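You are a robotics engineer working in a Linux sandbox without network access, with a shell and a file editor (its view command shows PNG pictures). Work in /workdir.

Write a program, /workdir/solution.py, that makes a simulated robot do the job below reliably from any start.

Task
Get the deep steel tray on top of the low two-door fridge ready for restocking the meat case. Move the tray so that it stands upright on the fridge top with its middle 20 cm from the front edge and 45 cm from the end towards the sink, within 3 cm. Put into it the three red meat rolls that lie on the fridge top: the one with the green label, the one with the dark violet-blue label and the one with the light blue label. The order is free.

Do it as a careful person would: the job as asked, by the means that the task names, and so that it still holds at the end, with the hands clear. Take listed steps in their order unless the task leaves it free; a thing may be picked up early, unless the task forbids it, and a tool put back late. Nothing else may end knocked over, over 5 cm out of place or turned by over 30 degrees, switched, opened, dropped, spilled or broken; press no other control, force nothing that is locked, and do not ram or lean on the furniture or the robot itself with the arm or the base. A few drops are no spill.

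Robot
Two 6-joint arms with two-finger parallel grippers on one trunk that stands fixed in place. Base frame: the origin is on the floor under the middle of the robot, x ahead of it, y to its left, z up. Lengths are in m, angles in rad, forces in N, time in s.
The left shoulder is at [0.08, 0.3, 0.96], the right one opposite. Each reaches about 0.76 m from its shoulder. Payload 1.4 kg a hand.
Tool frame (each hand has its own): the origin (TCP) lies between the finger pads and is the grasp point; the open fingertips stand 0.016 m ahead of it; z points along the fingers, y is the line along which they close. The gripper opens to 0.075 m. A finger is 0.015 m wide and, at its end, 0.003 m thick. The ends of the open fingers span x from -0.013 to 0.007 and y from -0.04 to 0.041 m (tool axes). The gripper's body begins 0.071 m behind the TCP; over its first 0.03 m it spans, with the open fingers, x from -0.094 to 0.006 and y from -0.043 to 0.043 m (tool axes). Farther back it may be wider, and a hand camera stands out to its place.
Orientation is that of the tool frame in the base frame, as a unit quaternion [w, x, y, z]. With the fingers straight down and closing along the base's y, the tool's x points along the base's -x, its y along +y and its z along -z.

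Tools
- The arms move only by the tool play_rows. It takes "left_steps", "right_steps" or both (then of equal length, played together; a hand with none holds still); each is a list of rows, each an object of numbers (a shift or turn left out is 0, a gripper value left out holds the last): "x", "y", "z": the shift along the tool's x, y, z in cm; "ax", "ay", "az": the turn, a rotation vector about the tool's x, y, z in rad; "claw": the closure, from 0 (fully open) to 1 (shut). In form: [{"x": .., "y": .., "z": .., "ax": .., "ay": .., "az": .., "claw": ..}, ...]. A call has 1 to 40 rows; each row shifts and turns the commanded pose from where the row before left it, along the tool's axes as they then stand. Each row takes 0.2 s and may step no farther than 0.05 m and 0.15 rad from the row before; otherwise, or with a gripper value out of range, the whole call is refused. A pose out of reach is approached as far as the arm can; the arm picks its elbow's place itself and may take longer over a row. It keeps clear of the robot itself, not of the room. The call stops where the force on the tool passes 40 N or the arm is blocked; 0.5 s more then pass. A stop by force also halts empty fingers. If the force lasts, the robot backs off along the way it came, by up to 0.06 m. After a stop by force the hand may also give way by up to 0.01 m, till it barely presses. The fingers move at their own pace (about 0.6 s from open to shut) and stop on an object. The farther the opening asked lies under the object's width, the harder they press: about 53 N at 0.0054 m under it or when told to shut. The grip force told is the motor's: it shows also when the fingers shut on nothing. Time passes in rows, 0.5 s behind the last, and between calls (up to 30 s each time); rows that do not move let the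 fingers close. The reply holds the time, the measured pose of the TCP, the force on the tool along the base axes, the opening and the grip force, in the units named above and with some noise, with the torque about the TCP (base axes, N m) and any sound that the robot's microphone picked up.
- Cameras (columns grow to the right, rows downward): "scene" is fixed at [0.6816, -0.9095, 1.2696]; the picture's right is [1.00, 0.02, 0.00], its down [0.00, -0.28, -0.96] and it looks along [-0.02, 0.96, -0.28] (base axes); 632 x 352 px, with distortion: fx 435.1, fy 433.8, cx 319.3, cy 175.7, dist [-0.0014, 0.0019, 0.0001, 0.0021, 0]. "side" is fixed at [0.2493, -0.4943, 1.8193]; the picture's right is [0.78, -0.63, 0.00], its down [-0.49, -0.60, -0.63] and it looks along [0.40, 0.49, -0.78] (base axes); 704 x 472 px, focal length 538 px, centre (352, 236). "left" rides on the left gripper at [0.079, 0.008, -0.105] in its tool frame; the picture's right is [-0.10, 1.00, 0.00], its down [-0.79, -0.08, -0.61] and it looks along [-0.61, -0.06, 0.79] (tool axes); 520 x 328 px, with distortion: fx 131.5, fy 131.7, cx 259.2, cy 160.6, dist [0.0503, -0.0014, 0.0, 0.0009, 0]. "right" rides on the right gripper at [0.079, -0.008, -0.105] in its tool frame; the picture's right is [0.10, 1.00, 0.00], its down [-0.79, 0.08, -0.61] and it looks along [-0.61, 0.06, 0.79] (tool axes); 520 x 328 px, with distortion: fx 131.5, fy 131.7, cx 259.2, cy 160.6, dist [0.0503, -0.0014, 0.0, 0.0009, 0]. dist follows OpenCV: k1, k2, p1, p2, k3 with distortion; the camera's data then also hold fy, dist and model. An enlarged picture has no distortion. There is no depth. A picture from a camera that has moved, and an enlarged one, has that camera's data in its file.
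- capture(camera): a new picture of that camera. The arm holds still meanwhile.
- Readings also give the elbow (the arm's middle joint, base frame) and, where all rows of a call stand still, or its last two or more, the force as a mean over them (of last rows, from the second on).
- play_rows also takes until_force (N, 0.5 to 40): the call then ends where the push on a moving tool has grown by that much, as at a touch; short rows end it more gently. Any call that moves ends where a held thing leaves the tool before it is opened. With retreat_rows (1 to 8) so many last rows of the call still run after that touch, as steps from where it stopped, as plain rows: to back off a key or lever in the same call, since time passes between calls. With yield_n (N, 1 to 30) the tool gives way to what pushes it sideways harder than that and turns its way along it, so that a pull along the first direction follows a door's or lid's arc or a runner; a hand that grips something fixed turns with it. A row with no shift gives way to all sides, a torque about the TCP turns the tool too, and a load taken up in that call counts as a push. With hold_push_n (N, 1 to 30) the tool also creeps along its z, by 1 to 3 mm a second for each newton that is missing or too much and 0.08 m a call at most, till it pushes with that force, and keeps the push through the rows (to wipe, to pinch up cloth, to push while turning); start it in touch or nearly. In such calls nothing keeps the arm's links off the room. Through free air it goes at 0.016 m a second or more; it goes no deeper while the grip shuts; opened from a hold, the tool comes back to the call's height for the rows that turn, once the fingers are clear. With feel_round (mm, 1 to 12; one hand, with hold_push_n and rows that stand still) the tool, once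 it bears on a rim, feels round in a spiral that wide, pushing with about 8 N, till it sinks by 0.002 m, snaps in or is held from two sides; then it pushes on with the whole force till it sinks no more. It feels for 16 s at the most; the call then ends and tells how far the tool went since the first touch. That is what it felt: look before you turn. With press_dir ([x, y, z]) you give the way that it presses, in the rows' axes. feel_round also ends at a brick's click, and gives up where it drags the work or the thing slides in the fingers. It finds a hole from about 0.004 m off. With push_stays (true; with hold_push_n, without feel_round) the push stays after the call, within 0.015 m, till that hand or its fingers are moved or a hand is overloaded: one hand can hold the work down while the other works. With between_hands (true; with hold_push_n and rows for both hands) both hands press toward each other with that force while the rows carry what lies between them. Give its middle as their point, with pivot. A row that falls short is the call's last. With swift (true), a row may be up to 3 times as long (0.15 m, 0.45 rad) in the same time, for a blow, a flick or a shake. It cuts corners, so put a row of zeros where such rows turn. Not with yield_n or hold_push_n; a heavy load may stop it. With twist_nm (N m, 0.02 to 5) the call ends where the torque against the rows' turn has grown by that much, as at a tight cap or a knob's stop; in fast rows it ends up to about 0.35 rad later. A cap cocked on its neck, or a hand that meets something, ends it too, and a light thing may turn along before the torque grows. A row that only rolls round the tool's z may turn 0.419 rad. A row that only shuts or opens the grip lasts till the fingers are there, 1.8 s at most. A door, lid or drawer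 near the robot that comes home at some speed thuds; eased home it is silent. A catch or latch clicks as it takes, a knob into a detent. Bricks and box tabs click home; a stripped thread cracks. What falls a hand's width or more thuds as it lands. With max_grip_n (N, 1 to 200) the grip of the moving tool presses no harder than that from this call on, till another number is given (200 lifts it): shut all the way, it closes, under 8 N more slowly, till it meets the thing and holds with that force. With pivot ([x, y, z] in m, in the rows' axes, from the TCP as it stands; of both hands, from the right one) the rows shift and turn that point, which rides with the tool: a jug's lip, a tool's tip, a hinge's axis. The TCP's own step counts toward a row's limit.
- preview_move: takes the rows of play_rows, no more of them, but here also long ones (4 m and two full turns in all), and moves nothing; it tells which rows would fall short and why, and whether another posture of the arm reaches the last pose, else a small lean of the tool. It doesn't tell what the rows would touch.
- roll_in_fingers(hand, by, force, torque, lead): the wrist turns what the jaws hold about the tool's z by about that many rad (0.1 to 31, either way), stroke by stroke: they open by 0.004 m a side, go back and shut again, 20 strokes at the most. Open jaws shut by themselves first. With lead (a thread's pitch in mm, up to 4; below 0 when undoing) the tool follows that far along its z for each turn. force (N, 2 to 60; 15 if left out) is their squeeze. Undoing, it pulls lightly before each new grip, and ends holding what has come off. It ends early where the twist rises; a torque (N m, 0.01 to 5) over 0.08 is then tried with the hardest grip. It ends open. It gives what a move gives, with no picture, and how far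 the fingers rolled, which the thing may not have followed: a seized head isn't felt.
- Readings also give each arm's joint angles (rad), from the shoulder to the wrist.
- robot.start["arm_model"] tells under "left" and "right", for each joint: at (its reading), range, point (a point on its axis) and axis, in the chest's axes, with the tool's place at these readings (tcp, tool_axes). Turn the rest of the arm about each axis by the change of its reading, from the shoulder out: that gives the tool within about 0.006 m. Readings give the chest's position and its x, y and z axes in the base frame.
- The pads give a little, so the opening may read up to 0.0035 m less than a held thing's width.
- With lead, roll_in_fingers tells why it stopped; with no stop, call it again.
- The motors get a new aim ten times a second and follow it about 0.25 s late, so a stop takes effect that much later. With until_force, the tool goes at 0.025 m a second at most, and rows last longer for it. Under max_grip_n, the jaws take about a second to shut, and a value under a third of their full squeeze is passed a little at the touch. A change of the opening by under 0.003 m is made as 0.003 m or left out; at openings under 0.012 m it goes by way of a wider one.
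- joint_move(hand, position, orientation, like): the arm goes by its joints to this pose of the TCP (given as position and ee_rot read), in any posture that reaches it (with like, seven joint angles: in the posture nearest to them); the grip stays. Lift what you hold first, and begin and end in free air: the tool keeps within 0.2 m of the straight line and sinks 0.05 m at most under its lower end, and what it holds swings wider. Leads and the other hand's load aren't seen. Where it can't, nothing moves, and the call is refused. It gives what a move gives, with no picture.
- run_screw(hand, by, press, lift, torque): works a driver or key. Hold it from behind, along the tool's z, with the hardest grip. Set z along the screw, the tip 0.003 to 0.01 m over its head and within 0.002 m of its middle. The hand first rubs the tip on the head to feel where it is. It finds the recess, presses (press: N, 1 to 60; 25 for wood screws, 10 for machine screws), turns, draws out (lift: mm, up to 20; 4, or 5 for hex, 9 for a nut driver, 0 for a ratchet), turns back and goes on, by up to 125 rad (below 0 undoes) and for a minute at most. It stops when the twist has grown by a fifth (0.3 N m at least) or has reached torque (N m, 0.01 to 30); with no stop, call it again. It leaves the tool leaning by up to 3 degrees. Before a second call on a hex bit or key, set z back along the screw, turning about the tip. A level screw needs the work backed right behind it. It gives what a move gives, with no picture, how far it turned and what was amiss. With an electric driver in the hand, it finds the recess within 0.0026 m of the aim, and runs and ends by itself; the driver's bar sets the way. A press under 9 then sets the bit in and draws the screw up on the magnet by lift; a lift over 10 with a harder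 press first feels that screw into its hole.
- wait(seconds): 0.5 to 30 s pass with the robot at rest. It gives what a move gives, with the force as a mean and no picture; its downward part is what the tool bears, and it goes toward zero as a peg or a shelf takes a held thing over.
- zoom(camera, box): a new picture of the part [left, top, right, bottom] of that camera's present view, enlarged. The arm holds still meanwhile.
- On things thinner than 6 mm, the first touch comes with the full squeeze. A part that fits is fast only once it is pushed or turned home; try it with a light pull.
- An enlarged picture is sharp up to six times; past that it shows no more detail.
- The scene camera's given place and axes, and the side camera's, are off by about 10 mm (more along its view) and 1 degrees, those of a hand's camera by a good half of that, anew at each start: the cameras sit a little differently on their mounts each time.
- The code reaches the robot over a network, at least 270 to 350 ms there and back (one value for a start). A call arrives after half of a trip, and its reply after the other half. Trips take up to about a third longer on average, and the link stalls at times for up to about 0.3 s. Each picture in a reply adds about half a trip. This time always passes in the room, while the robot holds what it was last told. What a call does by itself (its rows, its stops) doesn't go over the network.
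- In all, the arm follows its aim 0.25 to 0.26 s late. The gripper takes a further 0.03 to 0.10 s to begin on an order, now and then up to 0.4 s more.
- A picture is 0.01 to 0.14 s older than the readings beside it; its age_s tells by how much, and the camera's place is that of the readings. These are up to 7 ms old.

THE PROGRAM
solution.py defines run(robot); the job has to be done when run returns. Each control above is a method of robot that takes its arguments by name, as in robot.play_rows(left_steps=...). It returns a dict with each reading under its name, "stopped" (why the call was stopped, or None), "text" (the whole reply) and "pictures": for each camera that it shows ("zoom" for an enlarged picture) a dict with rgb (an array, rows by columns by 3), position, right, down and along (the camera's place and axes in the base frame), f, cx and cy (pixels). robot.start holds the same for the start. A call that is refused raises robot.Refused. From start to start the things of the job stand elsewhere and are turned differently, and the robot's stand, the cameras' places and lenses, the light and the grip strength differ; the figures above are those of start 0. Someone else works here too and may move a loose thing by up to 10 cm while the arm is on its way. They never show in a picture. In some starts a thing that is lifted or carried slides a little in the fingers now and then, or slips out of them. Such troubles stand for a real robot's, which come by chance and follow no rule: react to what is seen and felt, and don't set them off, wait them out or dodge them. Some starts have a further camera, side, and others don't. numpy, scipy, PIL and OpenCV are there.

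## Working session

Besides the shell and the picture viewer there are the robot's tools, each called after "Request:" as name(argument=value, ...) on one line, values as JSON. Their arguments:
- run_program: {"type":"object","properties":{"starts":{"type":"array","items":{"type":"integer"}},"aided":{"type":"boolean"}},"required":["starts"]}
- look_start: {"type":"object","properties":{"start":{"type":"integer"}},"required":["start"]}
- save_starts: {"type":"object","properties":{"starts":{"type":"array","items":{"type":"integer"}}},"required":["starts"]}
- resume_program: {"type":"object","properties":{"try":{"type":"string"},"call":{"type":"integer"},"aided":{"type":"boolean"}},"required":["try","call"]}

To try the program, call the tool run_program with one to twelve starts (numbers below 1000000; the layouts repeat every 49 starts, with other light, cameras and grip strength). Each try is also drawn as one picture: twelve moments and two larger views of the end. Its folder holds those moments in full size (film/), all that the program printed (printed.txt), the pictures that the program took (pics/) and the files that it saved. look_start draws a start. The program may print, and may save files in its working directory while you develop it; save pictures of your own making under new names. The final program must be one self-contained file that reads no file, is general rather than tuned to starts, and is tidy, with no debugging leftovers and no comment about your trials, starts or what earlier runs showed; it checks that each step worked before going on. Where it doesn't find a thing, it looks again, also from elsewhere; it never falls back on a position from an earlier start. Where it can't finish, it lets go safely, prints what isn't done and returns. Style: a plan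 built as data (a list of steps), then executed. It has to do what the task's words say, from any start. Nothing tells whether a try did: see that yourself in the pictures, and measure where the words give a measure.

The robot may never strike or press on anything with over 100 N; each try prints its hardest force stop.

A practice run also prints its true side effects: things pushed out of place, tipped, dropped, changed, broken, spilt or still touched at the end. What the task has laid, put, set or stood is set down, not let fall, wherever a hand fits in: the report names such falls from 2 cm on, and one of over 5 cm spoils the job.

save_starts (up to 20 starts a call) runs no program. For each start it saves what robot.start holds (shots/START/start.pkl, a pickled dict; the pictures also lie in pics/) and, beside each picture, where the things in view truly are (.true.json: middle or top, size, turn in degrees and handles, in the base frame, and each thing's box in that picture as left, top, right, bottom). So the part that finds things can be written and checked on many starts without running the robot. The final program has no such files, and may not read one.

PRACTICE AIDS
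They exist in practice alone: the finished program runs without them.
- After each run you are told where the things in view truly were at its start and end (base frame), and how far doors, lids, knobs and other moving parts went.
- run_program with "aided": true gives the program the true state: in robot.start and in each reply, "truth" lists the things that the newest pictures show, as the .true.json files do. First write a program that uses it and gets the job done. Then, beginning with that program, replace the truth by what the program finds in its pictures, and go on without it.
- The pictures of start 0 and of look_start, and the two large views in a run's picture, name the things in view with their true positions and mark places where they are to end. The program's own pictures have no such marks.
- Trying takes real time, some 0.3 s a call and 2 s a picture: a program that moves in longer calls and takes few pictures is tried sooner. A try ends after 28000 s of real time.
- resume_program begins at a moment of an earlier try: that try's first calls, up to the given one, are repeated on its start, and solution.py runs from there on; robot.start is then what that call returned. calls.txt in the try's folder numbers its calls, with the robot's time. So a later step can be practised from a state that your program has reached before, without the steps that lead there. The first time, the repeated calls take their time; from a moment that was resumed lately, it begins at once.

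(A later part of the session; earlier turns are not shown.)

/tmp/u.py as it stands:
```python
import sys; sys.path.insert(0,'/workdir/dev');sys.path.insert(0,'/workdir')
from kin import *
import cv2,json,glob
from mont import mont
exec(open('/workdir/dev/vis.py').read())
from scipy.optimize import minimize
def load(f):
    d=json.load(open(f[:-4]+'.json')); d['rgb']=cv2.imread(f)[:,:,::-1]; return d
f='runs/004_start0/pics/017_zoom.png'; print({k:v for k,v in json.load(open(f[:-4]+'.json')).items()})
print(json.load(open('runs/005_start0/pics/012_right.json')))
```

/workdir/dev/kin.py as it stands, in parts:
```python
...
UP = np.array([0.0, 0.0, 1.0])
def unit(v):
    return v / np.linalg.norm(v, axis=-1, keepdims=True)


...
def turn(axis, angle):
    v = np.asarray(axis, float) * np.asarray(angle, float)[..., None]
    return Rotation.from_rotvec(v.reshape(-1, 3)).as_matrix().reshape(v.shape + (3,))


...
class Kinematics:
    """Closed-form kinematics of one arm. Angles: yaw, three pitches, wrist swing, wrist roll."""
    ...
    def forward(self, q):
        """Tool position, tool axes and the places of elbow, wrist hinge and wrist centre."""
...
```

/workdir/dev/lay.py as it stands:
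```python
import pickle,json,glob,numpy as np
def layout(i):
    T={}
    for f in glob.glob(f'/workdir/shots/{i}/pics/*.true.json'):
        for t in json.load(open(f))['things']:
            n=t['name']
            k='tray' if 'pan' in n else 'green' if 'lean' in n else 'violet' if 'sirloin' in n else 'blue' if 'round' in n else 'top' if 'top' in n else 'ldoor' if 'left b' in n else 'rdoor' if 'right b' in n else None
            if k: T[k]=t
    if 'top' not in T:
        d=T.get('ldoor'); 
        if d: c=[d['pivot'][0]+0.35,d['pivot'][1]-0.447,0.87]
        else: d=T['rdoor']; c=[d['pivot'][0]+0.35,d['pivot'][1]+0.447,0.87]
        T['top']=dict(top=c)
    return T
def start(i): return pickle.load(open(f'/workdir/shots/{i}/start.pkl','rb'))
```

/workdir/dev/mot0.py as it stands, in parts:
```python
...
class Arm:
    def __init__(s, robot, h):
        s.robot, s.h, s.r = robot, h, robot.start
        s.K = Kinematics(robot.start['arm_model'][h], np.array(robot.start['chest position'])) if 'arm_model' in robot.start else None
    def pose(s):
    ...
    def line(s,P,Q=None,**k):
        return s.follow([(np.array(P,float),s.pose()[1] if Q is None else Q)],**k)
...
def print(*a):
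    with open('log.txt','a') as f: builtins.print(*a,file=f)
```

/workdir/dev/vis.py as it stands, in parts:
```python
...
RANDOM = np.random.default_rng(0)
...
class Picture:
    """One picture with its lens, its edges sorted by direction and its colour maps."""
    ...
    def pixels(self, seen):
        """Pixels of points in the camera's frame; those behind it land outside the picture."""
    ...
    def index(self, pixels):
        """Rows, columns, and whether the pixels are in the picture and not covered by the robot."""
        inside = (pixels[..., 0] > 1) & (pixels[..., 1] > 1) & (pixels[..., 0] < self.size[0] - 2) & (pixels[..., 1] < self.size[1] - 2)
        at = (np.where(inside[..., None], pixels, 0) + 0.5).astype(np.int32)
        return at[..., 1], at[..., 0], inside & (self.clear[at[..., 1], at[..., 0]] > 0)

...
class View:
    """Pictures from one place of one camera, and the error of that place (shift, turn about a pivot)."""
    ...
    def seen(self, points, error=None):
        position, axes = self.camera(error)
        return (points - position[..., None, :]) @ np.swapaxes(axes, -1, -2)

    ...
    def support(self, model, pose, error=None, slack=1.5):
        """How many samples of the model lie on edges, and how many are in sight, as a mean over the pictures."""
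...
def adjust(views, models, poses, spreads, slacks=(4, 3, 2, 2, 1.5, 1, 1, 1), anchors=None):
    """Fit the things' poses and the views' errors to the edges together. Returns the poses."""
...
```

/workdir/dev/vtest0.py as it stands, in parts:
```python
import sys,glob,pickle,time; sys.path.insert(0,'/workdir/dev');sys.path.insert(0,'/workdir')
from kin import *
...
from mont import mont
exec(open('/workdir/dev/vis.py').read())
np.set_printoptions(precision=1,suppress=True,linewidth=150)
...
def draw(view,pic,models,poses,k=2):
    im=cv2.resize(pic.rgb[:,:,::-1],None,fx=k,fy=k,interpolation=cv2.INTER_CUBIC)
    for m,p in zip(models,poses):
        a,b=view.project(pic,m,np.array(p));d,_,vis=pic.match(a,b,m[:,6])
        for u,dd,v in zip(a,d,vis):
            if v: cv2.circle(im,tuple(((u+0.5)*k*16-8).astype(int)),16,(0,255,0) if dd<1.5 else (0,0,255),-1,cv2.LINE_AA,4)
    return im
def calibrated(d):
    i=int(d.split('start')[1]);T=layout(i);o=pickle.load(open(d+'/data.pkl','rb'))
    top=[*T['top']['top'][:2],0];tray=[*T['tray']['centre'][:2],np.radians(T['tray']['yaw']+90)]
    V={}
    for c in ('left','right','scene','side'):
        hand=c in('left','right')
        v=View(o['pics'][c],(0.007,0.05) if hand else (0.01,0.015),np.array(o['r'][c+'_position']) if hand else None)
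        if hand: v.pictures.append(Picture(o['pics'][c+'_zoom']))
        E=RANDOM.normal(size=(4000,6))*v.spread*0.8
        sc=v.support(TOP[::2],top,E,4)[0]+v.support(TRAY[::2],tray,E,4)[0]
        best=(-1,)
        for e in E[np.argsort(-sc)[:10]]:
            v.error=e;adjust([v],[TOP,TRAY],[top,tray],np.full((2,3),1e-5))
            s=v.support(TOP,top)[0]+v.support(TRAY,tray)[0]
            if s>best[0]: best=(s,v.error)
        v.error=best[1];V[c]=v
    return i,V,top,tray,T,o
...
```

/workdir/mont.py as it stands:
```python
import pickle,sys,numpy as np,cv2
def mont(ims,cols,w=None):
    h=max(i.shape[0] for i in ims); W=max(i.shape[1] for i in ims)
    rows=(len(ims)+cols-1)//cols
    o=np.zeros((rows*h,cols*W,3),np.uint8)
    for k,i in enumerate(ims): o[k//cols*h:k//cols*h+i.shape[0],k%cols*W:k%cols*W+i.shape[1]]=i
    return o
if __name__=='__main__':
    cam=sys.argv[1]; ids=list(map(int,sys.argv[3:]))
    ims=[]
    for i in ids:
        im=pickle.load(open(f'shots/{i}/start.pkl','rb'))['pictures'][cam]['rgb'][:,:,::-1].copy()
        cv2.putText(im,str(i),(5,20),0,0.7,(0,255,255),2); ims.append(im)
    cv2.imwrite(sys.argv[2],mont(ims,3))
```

View /tmp/m.png

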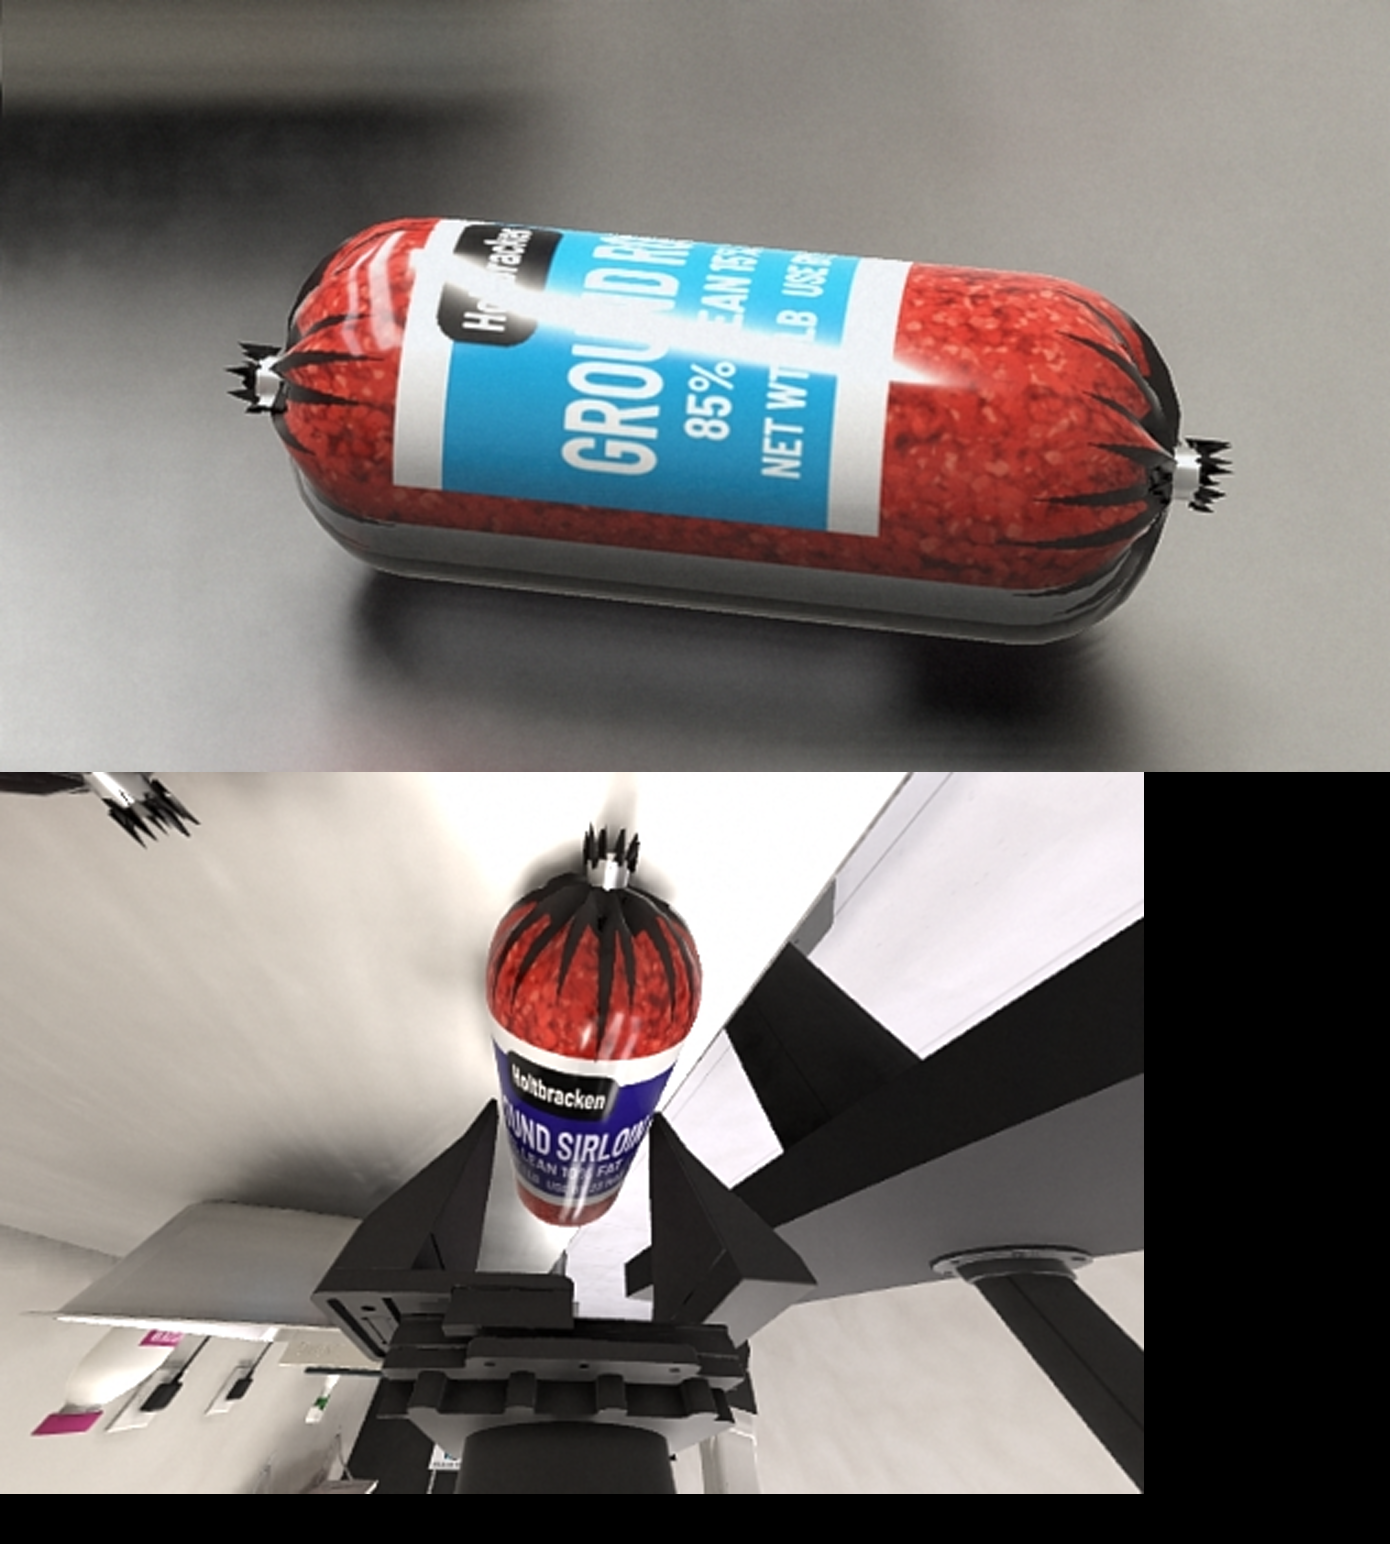

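```bash
cd /workdir; cat >> /tmp/u.py <<'E'
d=load(f);v=View(d,(0.01,0.01));P=v.pictures[0]
sil=np.array([(410,218),(600,232),(900,262),(1040,277),(1110,300),(1160,355),(1181,410),(1160,560),(1110,622),(1045,644),(800,622),(600,600),(385,572),(320,535),(284,470),(297,310),(335,248)])/2.2
rays=P.rays(sil)@v.axes;o=v.position
def res(x):
    c=np.array([x[0],-0.152,x[1]]);u=turn(UP,x[2])@np.array([np.cos(x[3]),0,np.sin(x[3])]);R,h=x[4],x[5]
    s=np.linspace(-h,h,200)[:,None];w=c+s*u-o
    return np.linalg.norm(np.cross(w[None],rays[:,None]),axis=-1).min(1)-R
from scipy.optimize import least_squares
r=least_squares(lambda x:np.r_[res(x),(x[2]+0.227)*.1],[.753,.901,-.227,0,.031,.05]);x=r.x;print(x,r.fun*1000)
c=np.array([x[0],-0.152,x[1]]);u=turn(UP,x[2])@np.array([np.cos(x[3]),0,np.sin(x[3])]);n=np.cross(UP,u);up=np.cross(u,n);R,h=x[4],x[5]
t=np.arange(-100,100.1,.2)/1000;ph=np.radians(np.arange(-10,160,.33))
T,PH=np.meshgrid(t,ph);a=np.clip((np.abs(T)-h)/R,0,1.57)
S=np.sign(T)*(np.minimum(np.abs(T),h)+R*np.sin(a));rr=R*np.cos(a)
X=c+S[...,None]*u+rr[...,None]*(np.cos(PH)[...,None]*up-np.sin(PH)[...,None]*n)
px=P.pixels((X-o)@v.axes.T).astype(np.float32)
im=cv2.remap(P.rgb[:,:,::-1].copy(),px[...,0],px[...,1],cv2.INTER_CUBIC)
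for k in range(-100,101,10): cv2.line(im,((k+100)*5,0),((k+100)*5,12),(0,255,0));cv2.putText(im,str(k),((k+100)*5-12,28),0,.4,(0,255,0))
for k in range(0,160,10): y=int((k+10)/.33);cv2.line(im,(0,y),(500,y),(0,255,0));cv2.putText(im,str(k),(0,y),0,.4,(0,255,255))
cv2.imwrite('/tmp/m.png',im)
E
python3 /tmp/u.py | tail -4
```

```text
{'position': [0.4263, -0.2198, 0.9949], 'right': [-0.9674, -0.2521, -0.0215], 'down': [-0.184, 0.643, 0.7435], 'along': [-0.1737, 0.7232, -0.6685], 'f': 131.5, 'cx': 259.2, 'cy': 160.6, 'fy': 131.7, 'dist': [0.0503, -0.0014, 0.0, 0.0009, 0], 'model': 'radial', 'age_s': 0.048}
[ 0.76057716  0.90296553 -0.22684689  0.00118379  0.03169643  0.04815225] [ 0.38191182 -0.26574364 -0.42221884 -0.39512483  0.85845483  0.30439515
 -0.47661385 -0.68919664  0.68993477  0.07557424 -0.38691289 -0.22377647
  0.18912401  0.85905492 -0.39906056 -1.1527725   1.05297048  0.01531107]
```

View /tmp/m.png

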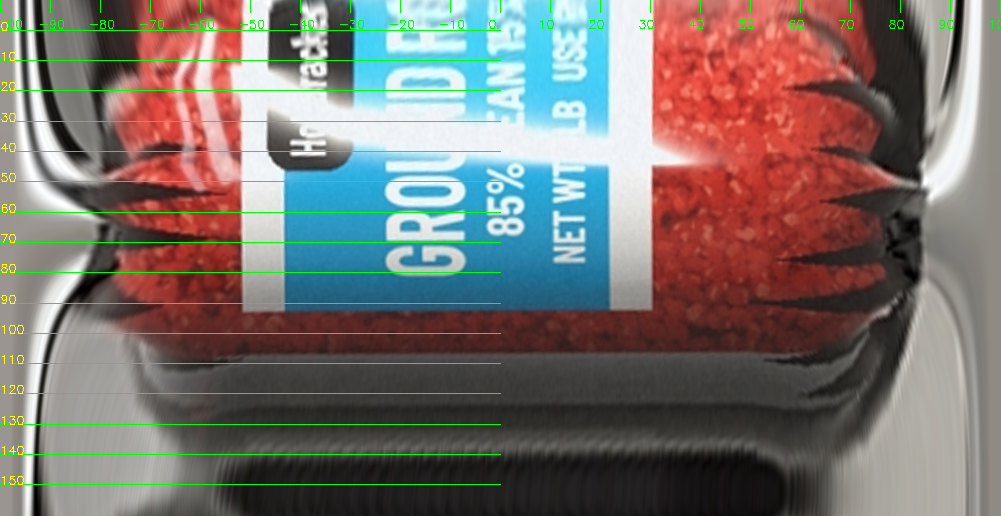

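```bash
cd /workdir; cat > /tmp/g.py <<'E'
import sys; sys.path.insert(0,'/workdir/dev');sys.path.insert(0,'/workdir')
from kin import *
from lay import *
import cv2,json,glob
from mont import mont
exec(open('/workdir/dev/vis.py').read())
np.set_printoptions(precision=4,suppress=True,linewidth=150)
S=[start(i) for i in range(60)]
ims=[]
for h in('left','right'):
    pos=[];ax=[];m=0
    for s in S:
        w,x,y,z=s[h+'_ee_rot'];R=Rotation.from_quat([x,y,z,w]).as_matrix();p=s['pictures'][h]
        pos.append(R.T@(p['position']-np.array(s[h+'_position'])));ax.append(np.array([p['right'],p['down'],p['along']])@R)
        g=p['rgb'].astype(np.float32).mean(2);m=m+np.clip((g-60)/60,0,1)/60
    print(h,np.mean(pos,0),np.std(pos,0),np.mean(ax,0),set(s['pictures'][h]['f'] for s in S))
    d=dict(p,position=np.mean(pos,0),right=np.mean(ax,0)[0],down=np.mean(ax,0)[1],along=np.mean(ax,0)[2]);v=View(d,(1,1));P=v.pictures[0]
    for row in range(150,225,10):
        l=m[row];t=np.flatnonzero(np.diff((l<0.45).astype(int)))+.5;t=t[(t>130)&(t<390)]
        if len(t)!=4: print(row,t);continue
        r=P.rays(np.stack([t,0*t+row],1))@v.axes;o=v.position
        out=[]
        for k in range(4):
            if k in(1,2): y=.0375*(1 if k==2 else -1);X=o+r[k]*(y-o[1])/r[k,1]
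            else: n=np.array([1,0,.15]);X=o+r[k]*(.007+.016*.15-o@n)/(r[k]@n)
            out.append(X)
        print(row,t,*out)
    im=cv2.resize(np.uint8(m*255)[110:,100:420],None,fx=3,fy=3,interpolation=cv2.INTER_CUBIC);im=cv2.cvtColor(im,8)
    for sg in(1,-1):
        V=np.array([(.007,.0375,.016),(-.013,.0375,.016),(.007,.0405,.016),(.02,.0375,-.063),(.02,.0655,-.063),(-.045,.0375,-.063),(-.045,.0655,-.063),(-.09,.0375,-.063),(.006,.043,-.071),(.006,.043,-.101)])*[1,sg,1]
        for k,u in enumerate(P.pixels(v.seen(V))):
            c=tuple(((u-[100,110]+.5)*3).astype(int).tolist());cv2.circle(im,c,2,(0,0,255),-1);cv2.putText(im,str(k),c,0,.5,(0,255,0))
    ims.append(im)
cv2.imwrite('/tmp/m.png',mont(ims,2))
E
python3 /tmp/g.py
```

```text
left [ 0.0793  0.0078 -0.1052] [0.0007 0.0005 0.0004] [[-0.0973  0.9953 -0.0001]
 [-0.7871 -0.077  -0.612 ]
 [-0.6091 -0.0594  0.7908]] {131.5}
150 [296.5 302.5]
160 [213.5 225.5 296.5 311.5] [ 0.011  -0.0404 -0.0103] [-0.0046 -0.0375  0.0095] [-0.0054  0.0375  0.001 ] [ 0.0129  0.0422 -0.0234]
170 [205.5 226.5 297.5 325.5] [ 0.0134 -0.0416 -0.0264] [-0.0139 -0.0375  0.0034] [-0.0128  0.0375 -0.0059] [ 0.0151  0.0466 -0.0378]
180 [194.5 226.5 299.5 336.5] [ 0.0152 -0.0448 -0.0387] [-0.0207 -0.0375 -0.0051] [-0.017   0.0375 -0.0156] [ 0.0167  0.0483 -0.0488]
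190 [183.5 225.5 301.5 349.5] [ 0.0167 -0.0473 -0.0486] [-0.0248 -0.0375 -0.0153] [-0.021   0.0375 -0.0245] [ 0.018   0.0505 -0.0575]
200 [172.5 225.5 302.5 358.5] [ 0.0179 -0.0494 -0.0568] [-0.0312 -0.0375 -0.023 ] [-0.0279  0.0375 -0.0304] [ 0.0191  0.0506 -0.0645]
210 [163.5 225.5 303.5 365.5] [ 0.019  -0.0499 -0.0637] [-0.0373 -0.0375 -0.0303] [-0.0347  0.0375 -0.0362] [ 0.0199  0.0499 -0.0703]
220 [165.5 224.5 268.5 370.5] [ 0.0199 -0.0445 -0.0701] [-0.0406 -0.0375 -0.0387] [ 1.2599  0.0375 -0.7369] [ 0.0207  0.0485 -0.0752]
right [ 0.0791 -0.0078 -0.1052] [0.0005 0.0004 0.0003] [[ 0.098   0.9952  0.0001]
 [-0.7872  0.0775 -0.6118]
 [-0.6089  0.0599  0.791 ]] {131.5}
150 [215.5 222.5]
160 [205.5 223.5 290.5 303.5] [ 0.013  -0.0431 -0.0238] [-0.0103 -0.0375  0.0071] [-0.01    0.0375  0.0164] [ 0.011   0.0389 -0.0108]
170 [190.5 222.5 291.5 311.5] [ 0.0151 -0.0479 -0.0383] [-0.0181 -0.0375 -0.0002] [-0.0148  0.0375  0.0044] [ 0.0134  0.0403 -0.0267]
180 [177.5 223.5 291.5 321.5] [ 0.0168 -0.0505 -0.0493] [-0.0336 -0.0375  0.    ] [-0.0217  0.0375 -0.0043] [ 0.0153  0.0428 -0.039 ]
190 [168.5 221.5 291.5 331.5] [ 0.0181 -0.0507 -0.0578] [-0.0375 -0.0375 -0.011 ] [-0.0284  0.0375 -0.0125] [ 0.0167  0.0448 -0.049 ]
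200 [159.5 219.5 291.5 342.5] [ 0.0191 -0.0507 -0.0648] [-0.0412 -0.0375 -0.0211] [-0.0348  0.0375 -0.0204] [ 0.018   0.047  -0.0571]
210 [153.5 219.5 292.5 351.5] [ 0.02   -0.0496 -0.0705] [-0.0532 -0.0375 -0.025 ] [-0.0384  0.0375 -0.0297] [ 0.019   0.0478 -0.064 ]
220 [150.5 249.5 292.5 354.5] [ 0.0207 -0.0475 -0.0754] [ 1.4048 -0.0375 -0.8146] [-0.0443  0.0375 -0.0367] [ 0.0199  0.0452 -0.0701]
```

View /tmp/m.png

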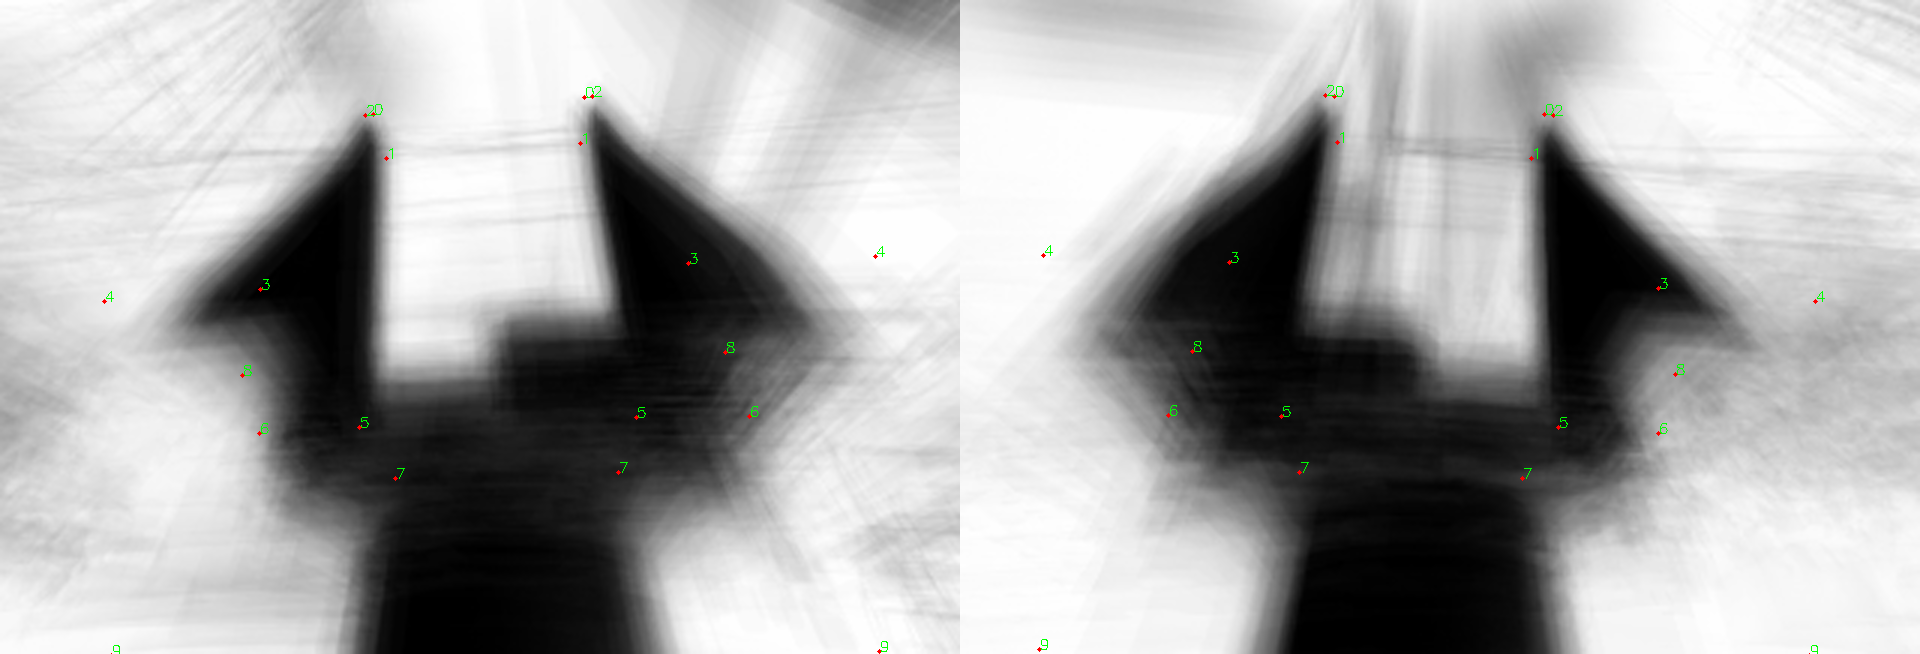

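```bash
cd /workdir; cat > /tmp/g2.py <<'E'
import sys; sys.path.insert(0,'/workdir/dev');sys.path.insert(0,'/workdir')
from kin import *
from lay import *
import cv2,json,glob
from mont import mont
exec(open('/workdir/dev/vis.py').read())
exec(open('/workdir/dev/vtest0.py').read().split('def draw')[1].split('def calibrated')[0].join(['def draw','']))
np.set_printoptions(precision=4,suppress=True,linewidth=150)
def model(x):
    rows=[]
    for sg in(1,-1):
        pts=np.array([(.006,.0375+x[0],x[1]),(.006,.0375+x[2],-.03),(.006,.0375+x[3],-.06)])*[1,sg,1]
        inn=np.array([(x[5],.0375,-.035),(x[4],.0375,.016),(.006,.0375,.016)])*[1,sg,1]
        for a,b,n in((pts[0],pts[1],6),(pts[1],pts[2],5),(inn[0],inn[1],6),(inn[1],inn[2],2)):
            for t in (np.arange(n)+.5)/n: rows.append([*(a+t*(b-a)),*unit(b-a),-sg])
    return np.array(rows)
V=[]
def add(r,h,p):
    w,x,y,z=r[h+'_ee_rot'];R=Rotation.from_quat([x,y,z,w]).as_matrix()
    d=dict(p,position=R.T@(p['position']-np.array(r[h+'_position']))+[0,0,.87],**{k:p[k]@R for k in('right','down','along')})
    V.append(View(d,(.004,.008)))
for d in sorted(glob.glob('runs/009_*')):
    o=pickle.load(open(d+'/data.pkl','rb'))
    for h in('left','right'): add(o['r'],h,o['pics'][h])
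for i in range(0,30):
    s=start(i)
    for h in('left','right'): add(s,h,s['pictures'][h])
x=np.array([.003,.016,.016,.025,-.011,-.04]);Z=np.zeros(3)
from scipy.optimize import minimize
for it in range(4):
    M=model(x)
    for v in V:
        E=RANDOM.normal(size=(1500,6))*v.spread;sc=v.support(M,Z,E,2)[0]-.3*((E/v.spread)**2).sum(1);v.error=E[sc.argmax()];adjust([v],[M],[Z],np.full((1,3),1e-6),slacks=(2,1.5,1,1,1))
    E=np.array([v.error for v in V]);sup=np.array([v.support(M,Z)[0] for v in V]);print(x,np.median(E,0),E.std(0),sup.mean(),len(M))
    for v in V: v.error=v.error-np.median(E,0)
    x=minimize(lambda x:-sum(v.support(model(x),Z)[0] for v in V[::2]+V[1::4]),x,method='Nelder-Mead',options=dict(maxfev=120,initial_simplex=x+np.vstack([np.zeros(6),np.eye(6)*.002]))).x
print(np.sort(sup).round(0))
cv2.imwrite('/tmp/m.png',mont([draw(v,v.pictures[0],[M],[Z],2)[260:520,260:780] for v in V[:12]],4))
E
python3 /tmp/g2.py
```

```text
[ 0.003  0.016  0.016  0.025 -0.011 -0.04 ] [-0.      0.     -0.0002  0.     -0.0001  0.    ] [0.0016 0.0033 0.0005 0.0014 0.0006 0.0014] 2.4510567 38
[ 0.0049  0.0123  0.0165  0.0259 -0.011  -0.0384] [-0.      0.     -0.0002  0.     -0.0001  0.    ] [0.0018 0.0029 0.0005 0.0012 0.0007 0.0013] 2.4379334 38
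[ 0.0058  0.012   0.0172  0.026  -0.0107 -0.0375] [-0.0002  0.     -0.0002  0.     -0.0001  0.    ] [0.0019 0.0032 0.0005 0.0013 0.0007 0.0014] 2.6372054 38
[ 0.0063  0.0129  0.0177  0.0267 -0.0119 -0.0368] [ 0.      0.     -0.0002  0.     -0.0001  0.    ] [0.0018 0.0035 0.0005 0.0015 0.0007 0.0015] 2.6735914 38
[ 0.  0.  0.  0.  0.  0.  0.  0.  0.  0.  0.  0.  0.  0.  1.  1.  1.  1.  1.  1.  1.  1.  1.  1.  1.  1.  1.  1.  1.  1.  1.  2.  2.  2.  2.  2.  2.
  2.  2.  2.  2.  3.  3.  3.  3.  3.  3.  3.  3.  3.  3.  3.  3.  3.  3.  3.  3.  3.  3.  3.  3.  4.  4.  4.  4.  4.  4.  4.  4.  4.  4.  5.  5.  5.
  5.  6.  6.  6.  6.  7.  7.  7.  8. 10.]
```

View /tmp/m.png

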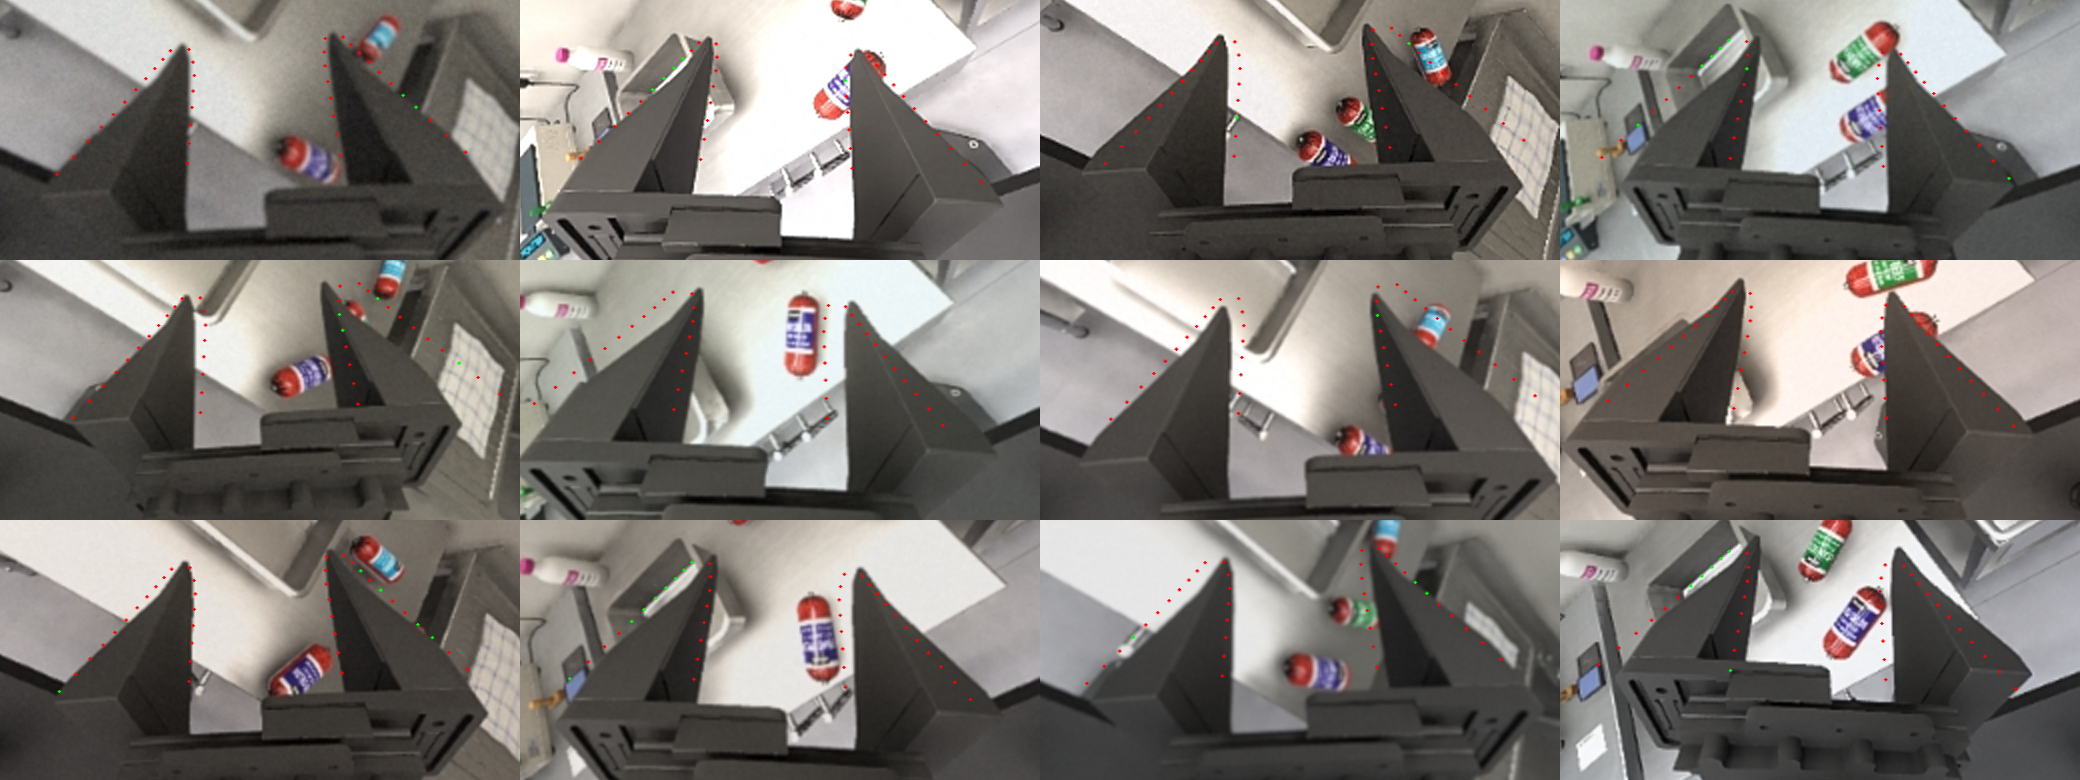

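```bash
cd /workdir; sed -i 's/\*unit(b-a),-sg\]/*unit(b-a),sg]/' /tmp/g2.py; python3 /tmp/g2.py
```

```text
[ 0.003  0.016  0.016  0.025 -0.011 -0.04 ] [ 0.0009  0.0005  0.0018 -0.0001  0.0012 -0.0004] [0.0036 0.0031 0.0022 0.0013 0.0015 0.0014] 25.384995 38
[ 0.0016  0.0113  0.0135  0.0258 -0.0071 -0.038 ] [-0.0001  0.0002 -0.0001 -0.0002  0.0001 -0.0002] [0.0036 0.0033 0.0022 0.0013 0.0013 0.0017] 28.33653 38
[ 0.0015  0.0108  0.0135  0.0261 -0.0055 -0.0395] [-0.0003  0.0003  0.0001 -0.      0.0001 -0.0002] [0.0037 0.0033 0.0024 0.0012 0.0013 0.0018] 28.63886 38
[ 0.0013  0.0113  0.0138  0.0264 -0.0048 -0.0398] [-0.0001  0.0002  0.0003 -0.0001  0.0001 -0.0002] [0.0037 0.0033 0.0024 0.0012 0.0013 0.0018] 28.62264 38
[15. 18. 21. 21. 21. 22. 24. 24. 24. 24. 25. 25. 25. 26. 26. 26. 26. 26. 27. 27. 27. 27. 27. 28. 28. 28. 28. 28. 28. 29. 29. 29. 29. 29. 29. 29. 29.
 29. 29. 29. 29. 29. 29. 30. 30. 30. 30. 30. 30. 30. 30. 30. 30. 30. 31. 31. 31. 31. 31. 31. 31. 31. 31. 31. 31. 31. 31. 31. 31. 32. 32. 32. 32. 32.
 32. 32. 32. 32. 32. 32. 32. 32. 33. 33.]
```

View /tmp/m.png

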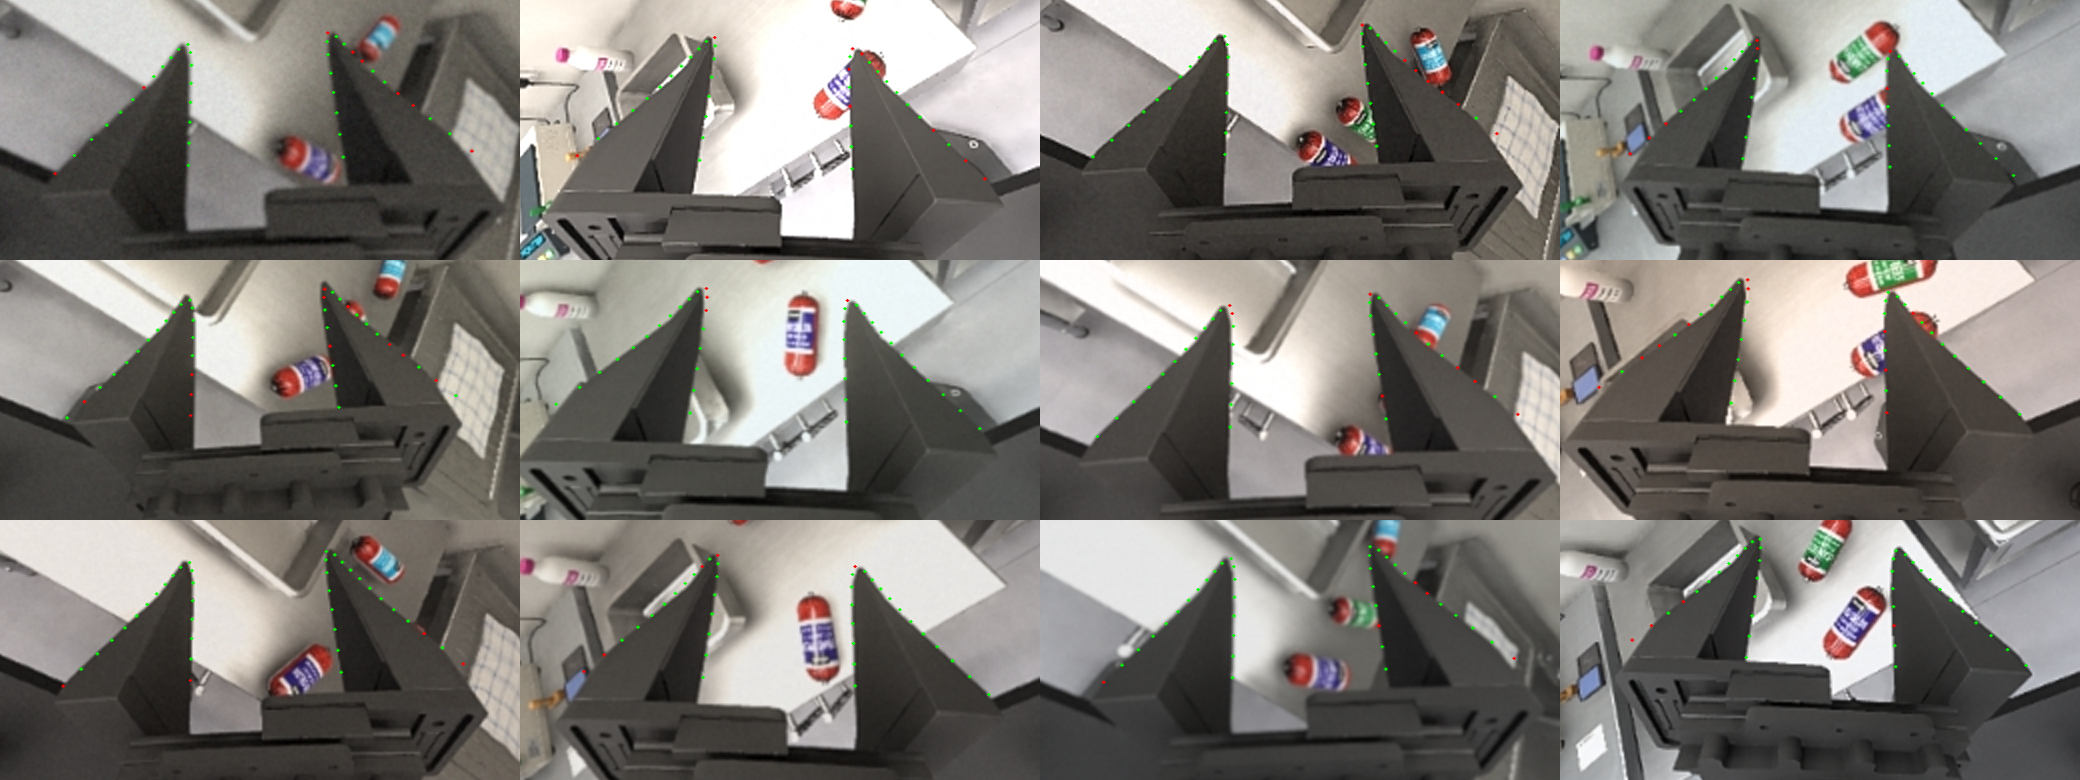

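```bash
cd /workdir; cat > /tmp/lk.py <<'E'
import sys; sys.path.insert(0,'/workdir/dev');sys.path.insert(0,'/workdir')
from kin import *
from lay import *
import cv2
exec(open('/workdir/dev/vis.py').read())
np.set_printoptions(precision=2,suppress=True,linewidth=150)
s=start(0);L=[layout(i) for i in range(49)]
AX={'left':np.array([[-.0973,.9953,0],[-.7871,-.077,-.612],[-.6091,-.0594,.7908]]),'right':np.array([[.0973,.9953,0],[-.7871,.077,-.612],[-.6091,.0594,.7908]])}
G=lambda xs,ys,z:np.array([(x,y,z) for x in np.arange(*xs,.03) for y in np.arange(*ys,.03)])
for h,sg in(('left',1),('right',-1)):
    K=Kinematics(s['arm_model'][h],np.array(s['chest position']));P=Picture(s['pictures'][h]);cam=np.array([.079,.008*sg,-.1052])
    print(K.low,K.high)
    for hh in (0,.0375):
        m=np.zeros((328,520),np.uint8)
        for V in [np.array([(.007,hh,.016),(-.011,hh,.016),(.007,hh+.027,-.058),(.007,hh+.032,-.07),(-.04,hh,-.035),(-.04,hh+.027,-.075),(-.09,hh,-.065)])*[1,k,1] for k in(1,-1)]+[np.array([(.003,y,z) for y in(.04,-.04) for z in(-.062,-.12)])]:
            cv2.fillConvexPoly(m,cv2.convexHull(np.int32(P.pixels((V-cam)@AX[h].T))),1)
        P.clear=1-cv2.dilate(m,np.ones((17,17),np.uint8))
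        if h=='left': sets=[(G((.31,.88),(-.05,.5),.97),2),(G((.32,.6),(.17,.45),.9),1),(G((.3,.4),(-.1,.6),.87),.7),(G((.3,1),(.43,.63),.87),.7),(G((.3,.85),(-.35,.1),.9),.7),(G((.36,.73),(-.18,.3),.97),1)]
        else: sets=[(G((.3,.9),(-.42,.12),.9),3),(G((.3,.55),(-.25,.1),.9),1),(G((.3,.4),(-.45,.2),.87),.7),(G((.3,1),(-.47,-.27),.87),.7),(G((.36,.73),(-.18,.3),.97),1)]
        def ev(q):
            p,R,J=K.forward(q);c=p+R@cam;A=AX[h]@np.swapaxes(R,-1,-2);o=[]
            for X,w in sets:
                u=P.pixels((X-c[:,None])@np.swapaxes(A,-1,-2));o.append((P.index(u)[2]&(u[...,1]>10)&(np.abs(u[...,0]-260)<235)).mean(1))
            o=np.array(o).T
            return -(o@[w for _,w in sets])+30*np.maximum(0,.17-p[:,1]*sg)+30*np.maximum(0,1.2-p[:,2])+3*np.abs(c[:,2]-1.36)+3*np.maximum(0,.3-c[:,0]),o,p,c
        lo,hi=np.maximum(K.low+.1,[-1.2,-.5,0,-2,-2,-2]),np.minimum(K.high-.1,[1.2,1,2,2,2,2]);q=RANDOM.uniform(lo,hi,(12000,6))
        for it in range(25):
            c=ev(q)[0];b=q[np.argsort(c)[:30]];i=RANDOM.integers(30,size=(3,600));q=np.vstack([b,np.clip(b[i[0]]+.5*(b[i[1]]-b[i[2]])+RANDOM.normal(size=(600,6))*.3*.85**it,lo,hi)])
        print(h,hh,b[0],*[x[0] for x in ev(b[:1])])
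        print('   old',*[x[0] for x in ev(np.array([[-0.7*sg,-0.1,0.9,1.65,0.6*sg,1.8*sg]]))])
E
python3 /tmp/lk.py
```

```text
[-3.02 -1.54  0.   -1.3  -1.54 -2.06] [2.58 2.06 2.81 1.78 1.54 2.06]
left 0 [ 0.98  0.22  0.4   1.68 -0.79  1.68] -5.582812866078921 [1.   1.   0.85 0.9  0.99 1.  ] [0.35 0.58 1.28] [0.24 0.65 1.31]
   old -4.573028181182762 [0.8  1.   0.62 0.87 0.51 0.62] [0.37 0.2  1.26] [0.33 0.25 1.38]
left 0.0375 [ 1.03 -0.11  1.24  1.68 -0.93 -1.96] -5.206745049597561 [0.94 0.74 0.68 0.83 0.93 1.  ] [0.34 0.46 1.2 ] [0.3  0.47 1.33]
   old -4.21700338361191 [0.84 0.77 0.59 0.87 0.35 0.55] [0.37 0.2  1.26] [0.33 0.25 1.38]
[-2.58 -1.54  0.   -1.3  -1.54 -2.06] [3.02 2.06 2.81 1.78 1.54 2.06]
right 0 [-0.78  0.14  0.47  1.68  0.83 -1.73] -6.088307888528052 [0.99 1.   0.89 0.92 1.  ] [ 0.39 -0.49  1.29] [ 0.3  -0.59  1.32]
   old -4.0634581192546015 [0.74 0.33 0.47 1.   0.54] [ 0.37 -0.2   1.26] [ 0.33 -0.25  1.38]
right 0.0375 [-0.95 -0.17  1.28  1.68  0.92  1.96] -5.688584055102123 [0.93 0.9  0.73 0.91 0.95] [ 0.34 -0.42  1.21] [ 0.3  -0.43  1.33]
   old -4.233435120810551 [0.78 0.55 0.43 1.   0.4 ] [ 0.37 -0.2   1.26] [ 0.33 -0.25  1.38]
```

```bash
cd /workdir; sed -i 's/+3\*np.maximum(0,.3-c\[:,0\])/+3*np.maximum(0,.3-c[:,0])+8*np.maximum(0,np.abs(c[:,1])-.4)/' /tmp/lk.py; python3 /tmp/lk.py;  sed -i 's/np.abs(c\[:,1\])-.4)/np.abs(c[:,1])-.3)/' /tmp/lk.py; python3 /tmp/lk.py | grep -v old
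```

```text
[-3.02 -1.54  0.   -1.3  -1.54 -2.06] [2.58 2.06 2.81 1.78 1.54 2.06]
left 0 [-1.2  -0.48  1.41  1.68  0.81  1.96] -5.372973495633588 [0.93 0.94 0.7  0.98 0.97 0.97] [0.27 0.17 1.21] [0.23 0.19 1.34]
   old -4.573028181182762 [0.8  1.   0.62 0.87 0.51 0.62] [0.37 0.2  1.26] [0.33 0.25 1.38]
left 0.0375 [ 0.97 -0.29  1.32  1.67 -0.92 -1.96] -5.087875562864561 [0.94 0.74 0.67 0.77 0.89 0.97] [0.32 0.41 1.22] [0.27 0.4  1.34]
   old -4.21700338361191 [0.84 0.77 0.59 0.87 0.35 0.55] [0.37 0.2  1.26] [0.33 0.25 1.38]
[-2.58 -1.54  0.   -1.3  -1.54 -2.06] [3.02 2.06 2.81 1.78 1.54 2.06]
right 0 [ 0.15 -0.19  0.7   1.68 -0.47 -0.94] -5.906060184910502 [1.   1.   0.97 0.96 0.93] [ 0.32 -0.37  1.3 ] [ 0.2  -0.4   1.34]
   old -4.0634581192546015 [0.74 0.33 0.47 1.   0.54] [ 0.37 -0.2   1.26] [ 0.33 -0.25  1.38]
right 0.0375 [-0.87 -0.21  1.28  1.68  0.9   1.96] -5.653835185691892 [0.93 0.86 0.73 0.9  0.93] [ 0.34 -0.4   1.21] [ 0.3  -0.4   1.34]
   old -4.233435120810551 [0.78 0.55 0.43 1.   0.4 ] [ 0.37 -0.2   1.26] [ 0.33 -0.25  1.38]
[-3.02 -1.54  0.   -1.3  -1.54 -2.06] [2.58 2.06 2.81 1.78 1.54 2.06]
left 0 [-1.2  -0.48  1.41  1.68  0.81  1.96] -5.37081689013638 [0.93 0.94 0.7  0.99 0.97 0.97] [0.27 0.17 1.21] [0.23 0.19 1.34]
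left 0.0375 [-1.19 -0.48  1.4   1.68  0.8   1.96] -5.048880142890147 [0.91 0.86 0.64 0.99 0.82 0.92] [0.27 0.17 1.22] [0.23 0.19 1.34]
[-2.58 -1.54  0.   -1.3  -1.54 -2.06] [3.02 2.06 2.81 1.78 1.54 2.06]
right 0 [-0.16 -0.48  0.92  1.67  0.85  1.18] -5.627826699667802 [1.   1.   0.92 0.96 0.98] [ 0.21 -0.17  1.33] [ 0.08 -0.18  1.36]
right 0.0375 [-0.67 -0.4   1.25  1.68  0.76  1.96] -5.421976138611034 [0.94 0.89 0.75 0.88 0.69] [ 0.32 -0.32  1.24] [ 0.27 -0.3   1.36]
```

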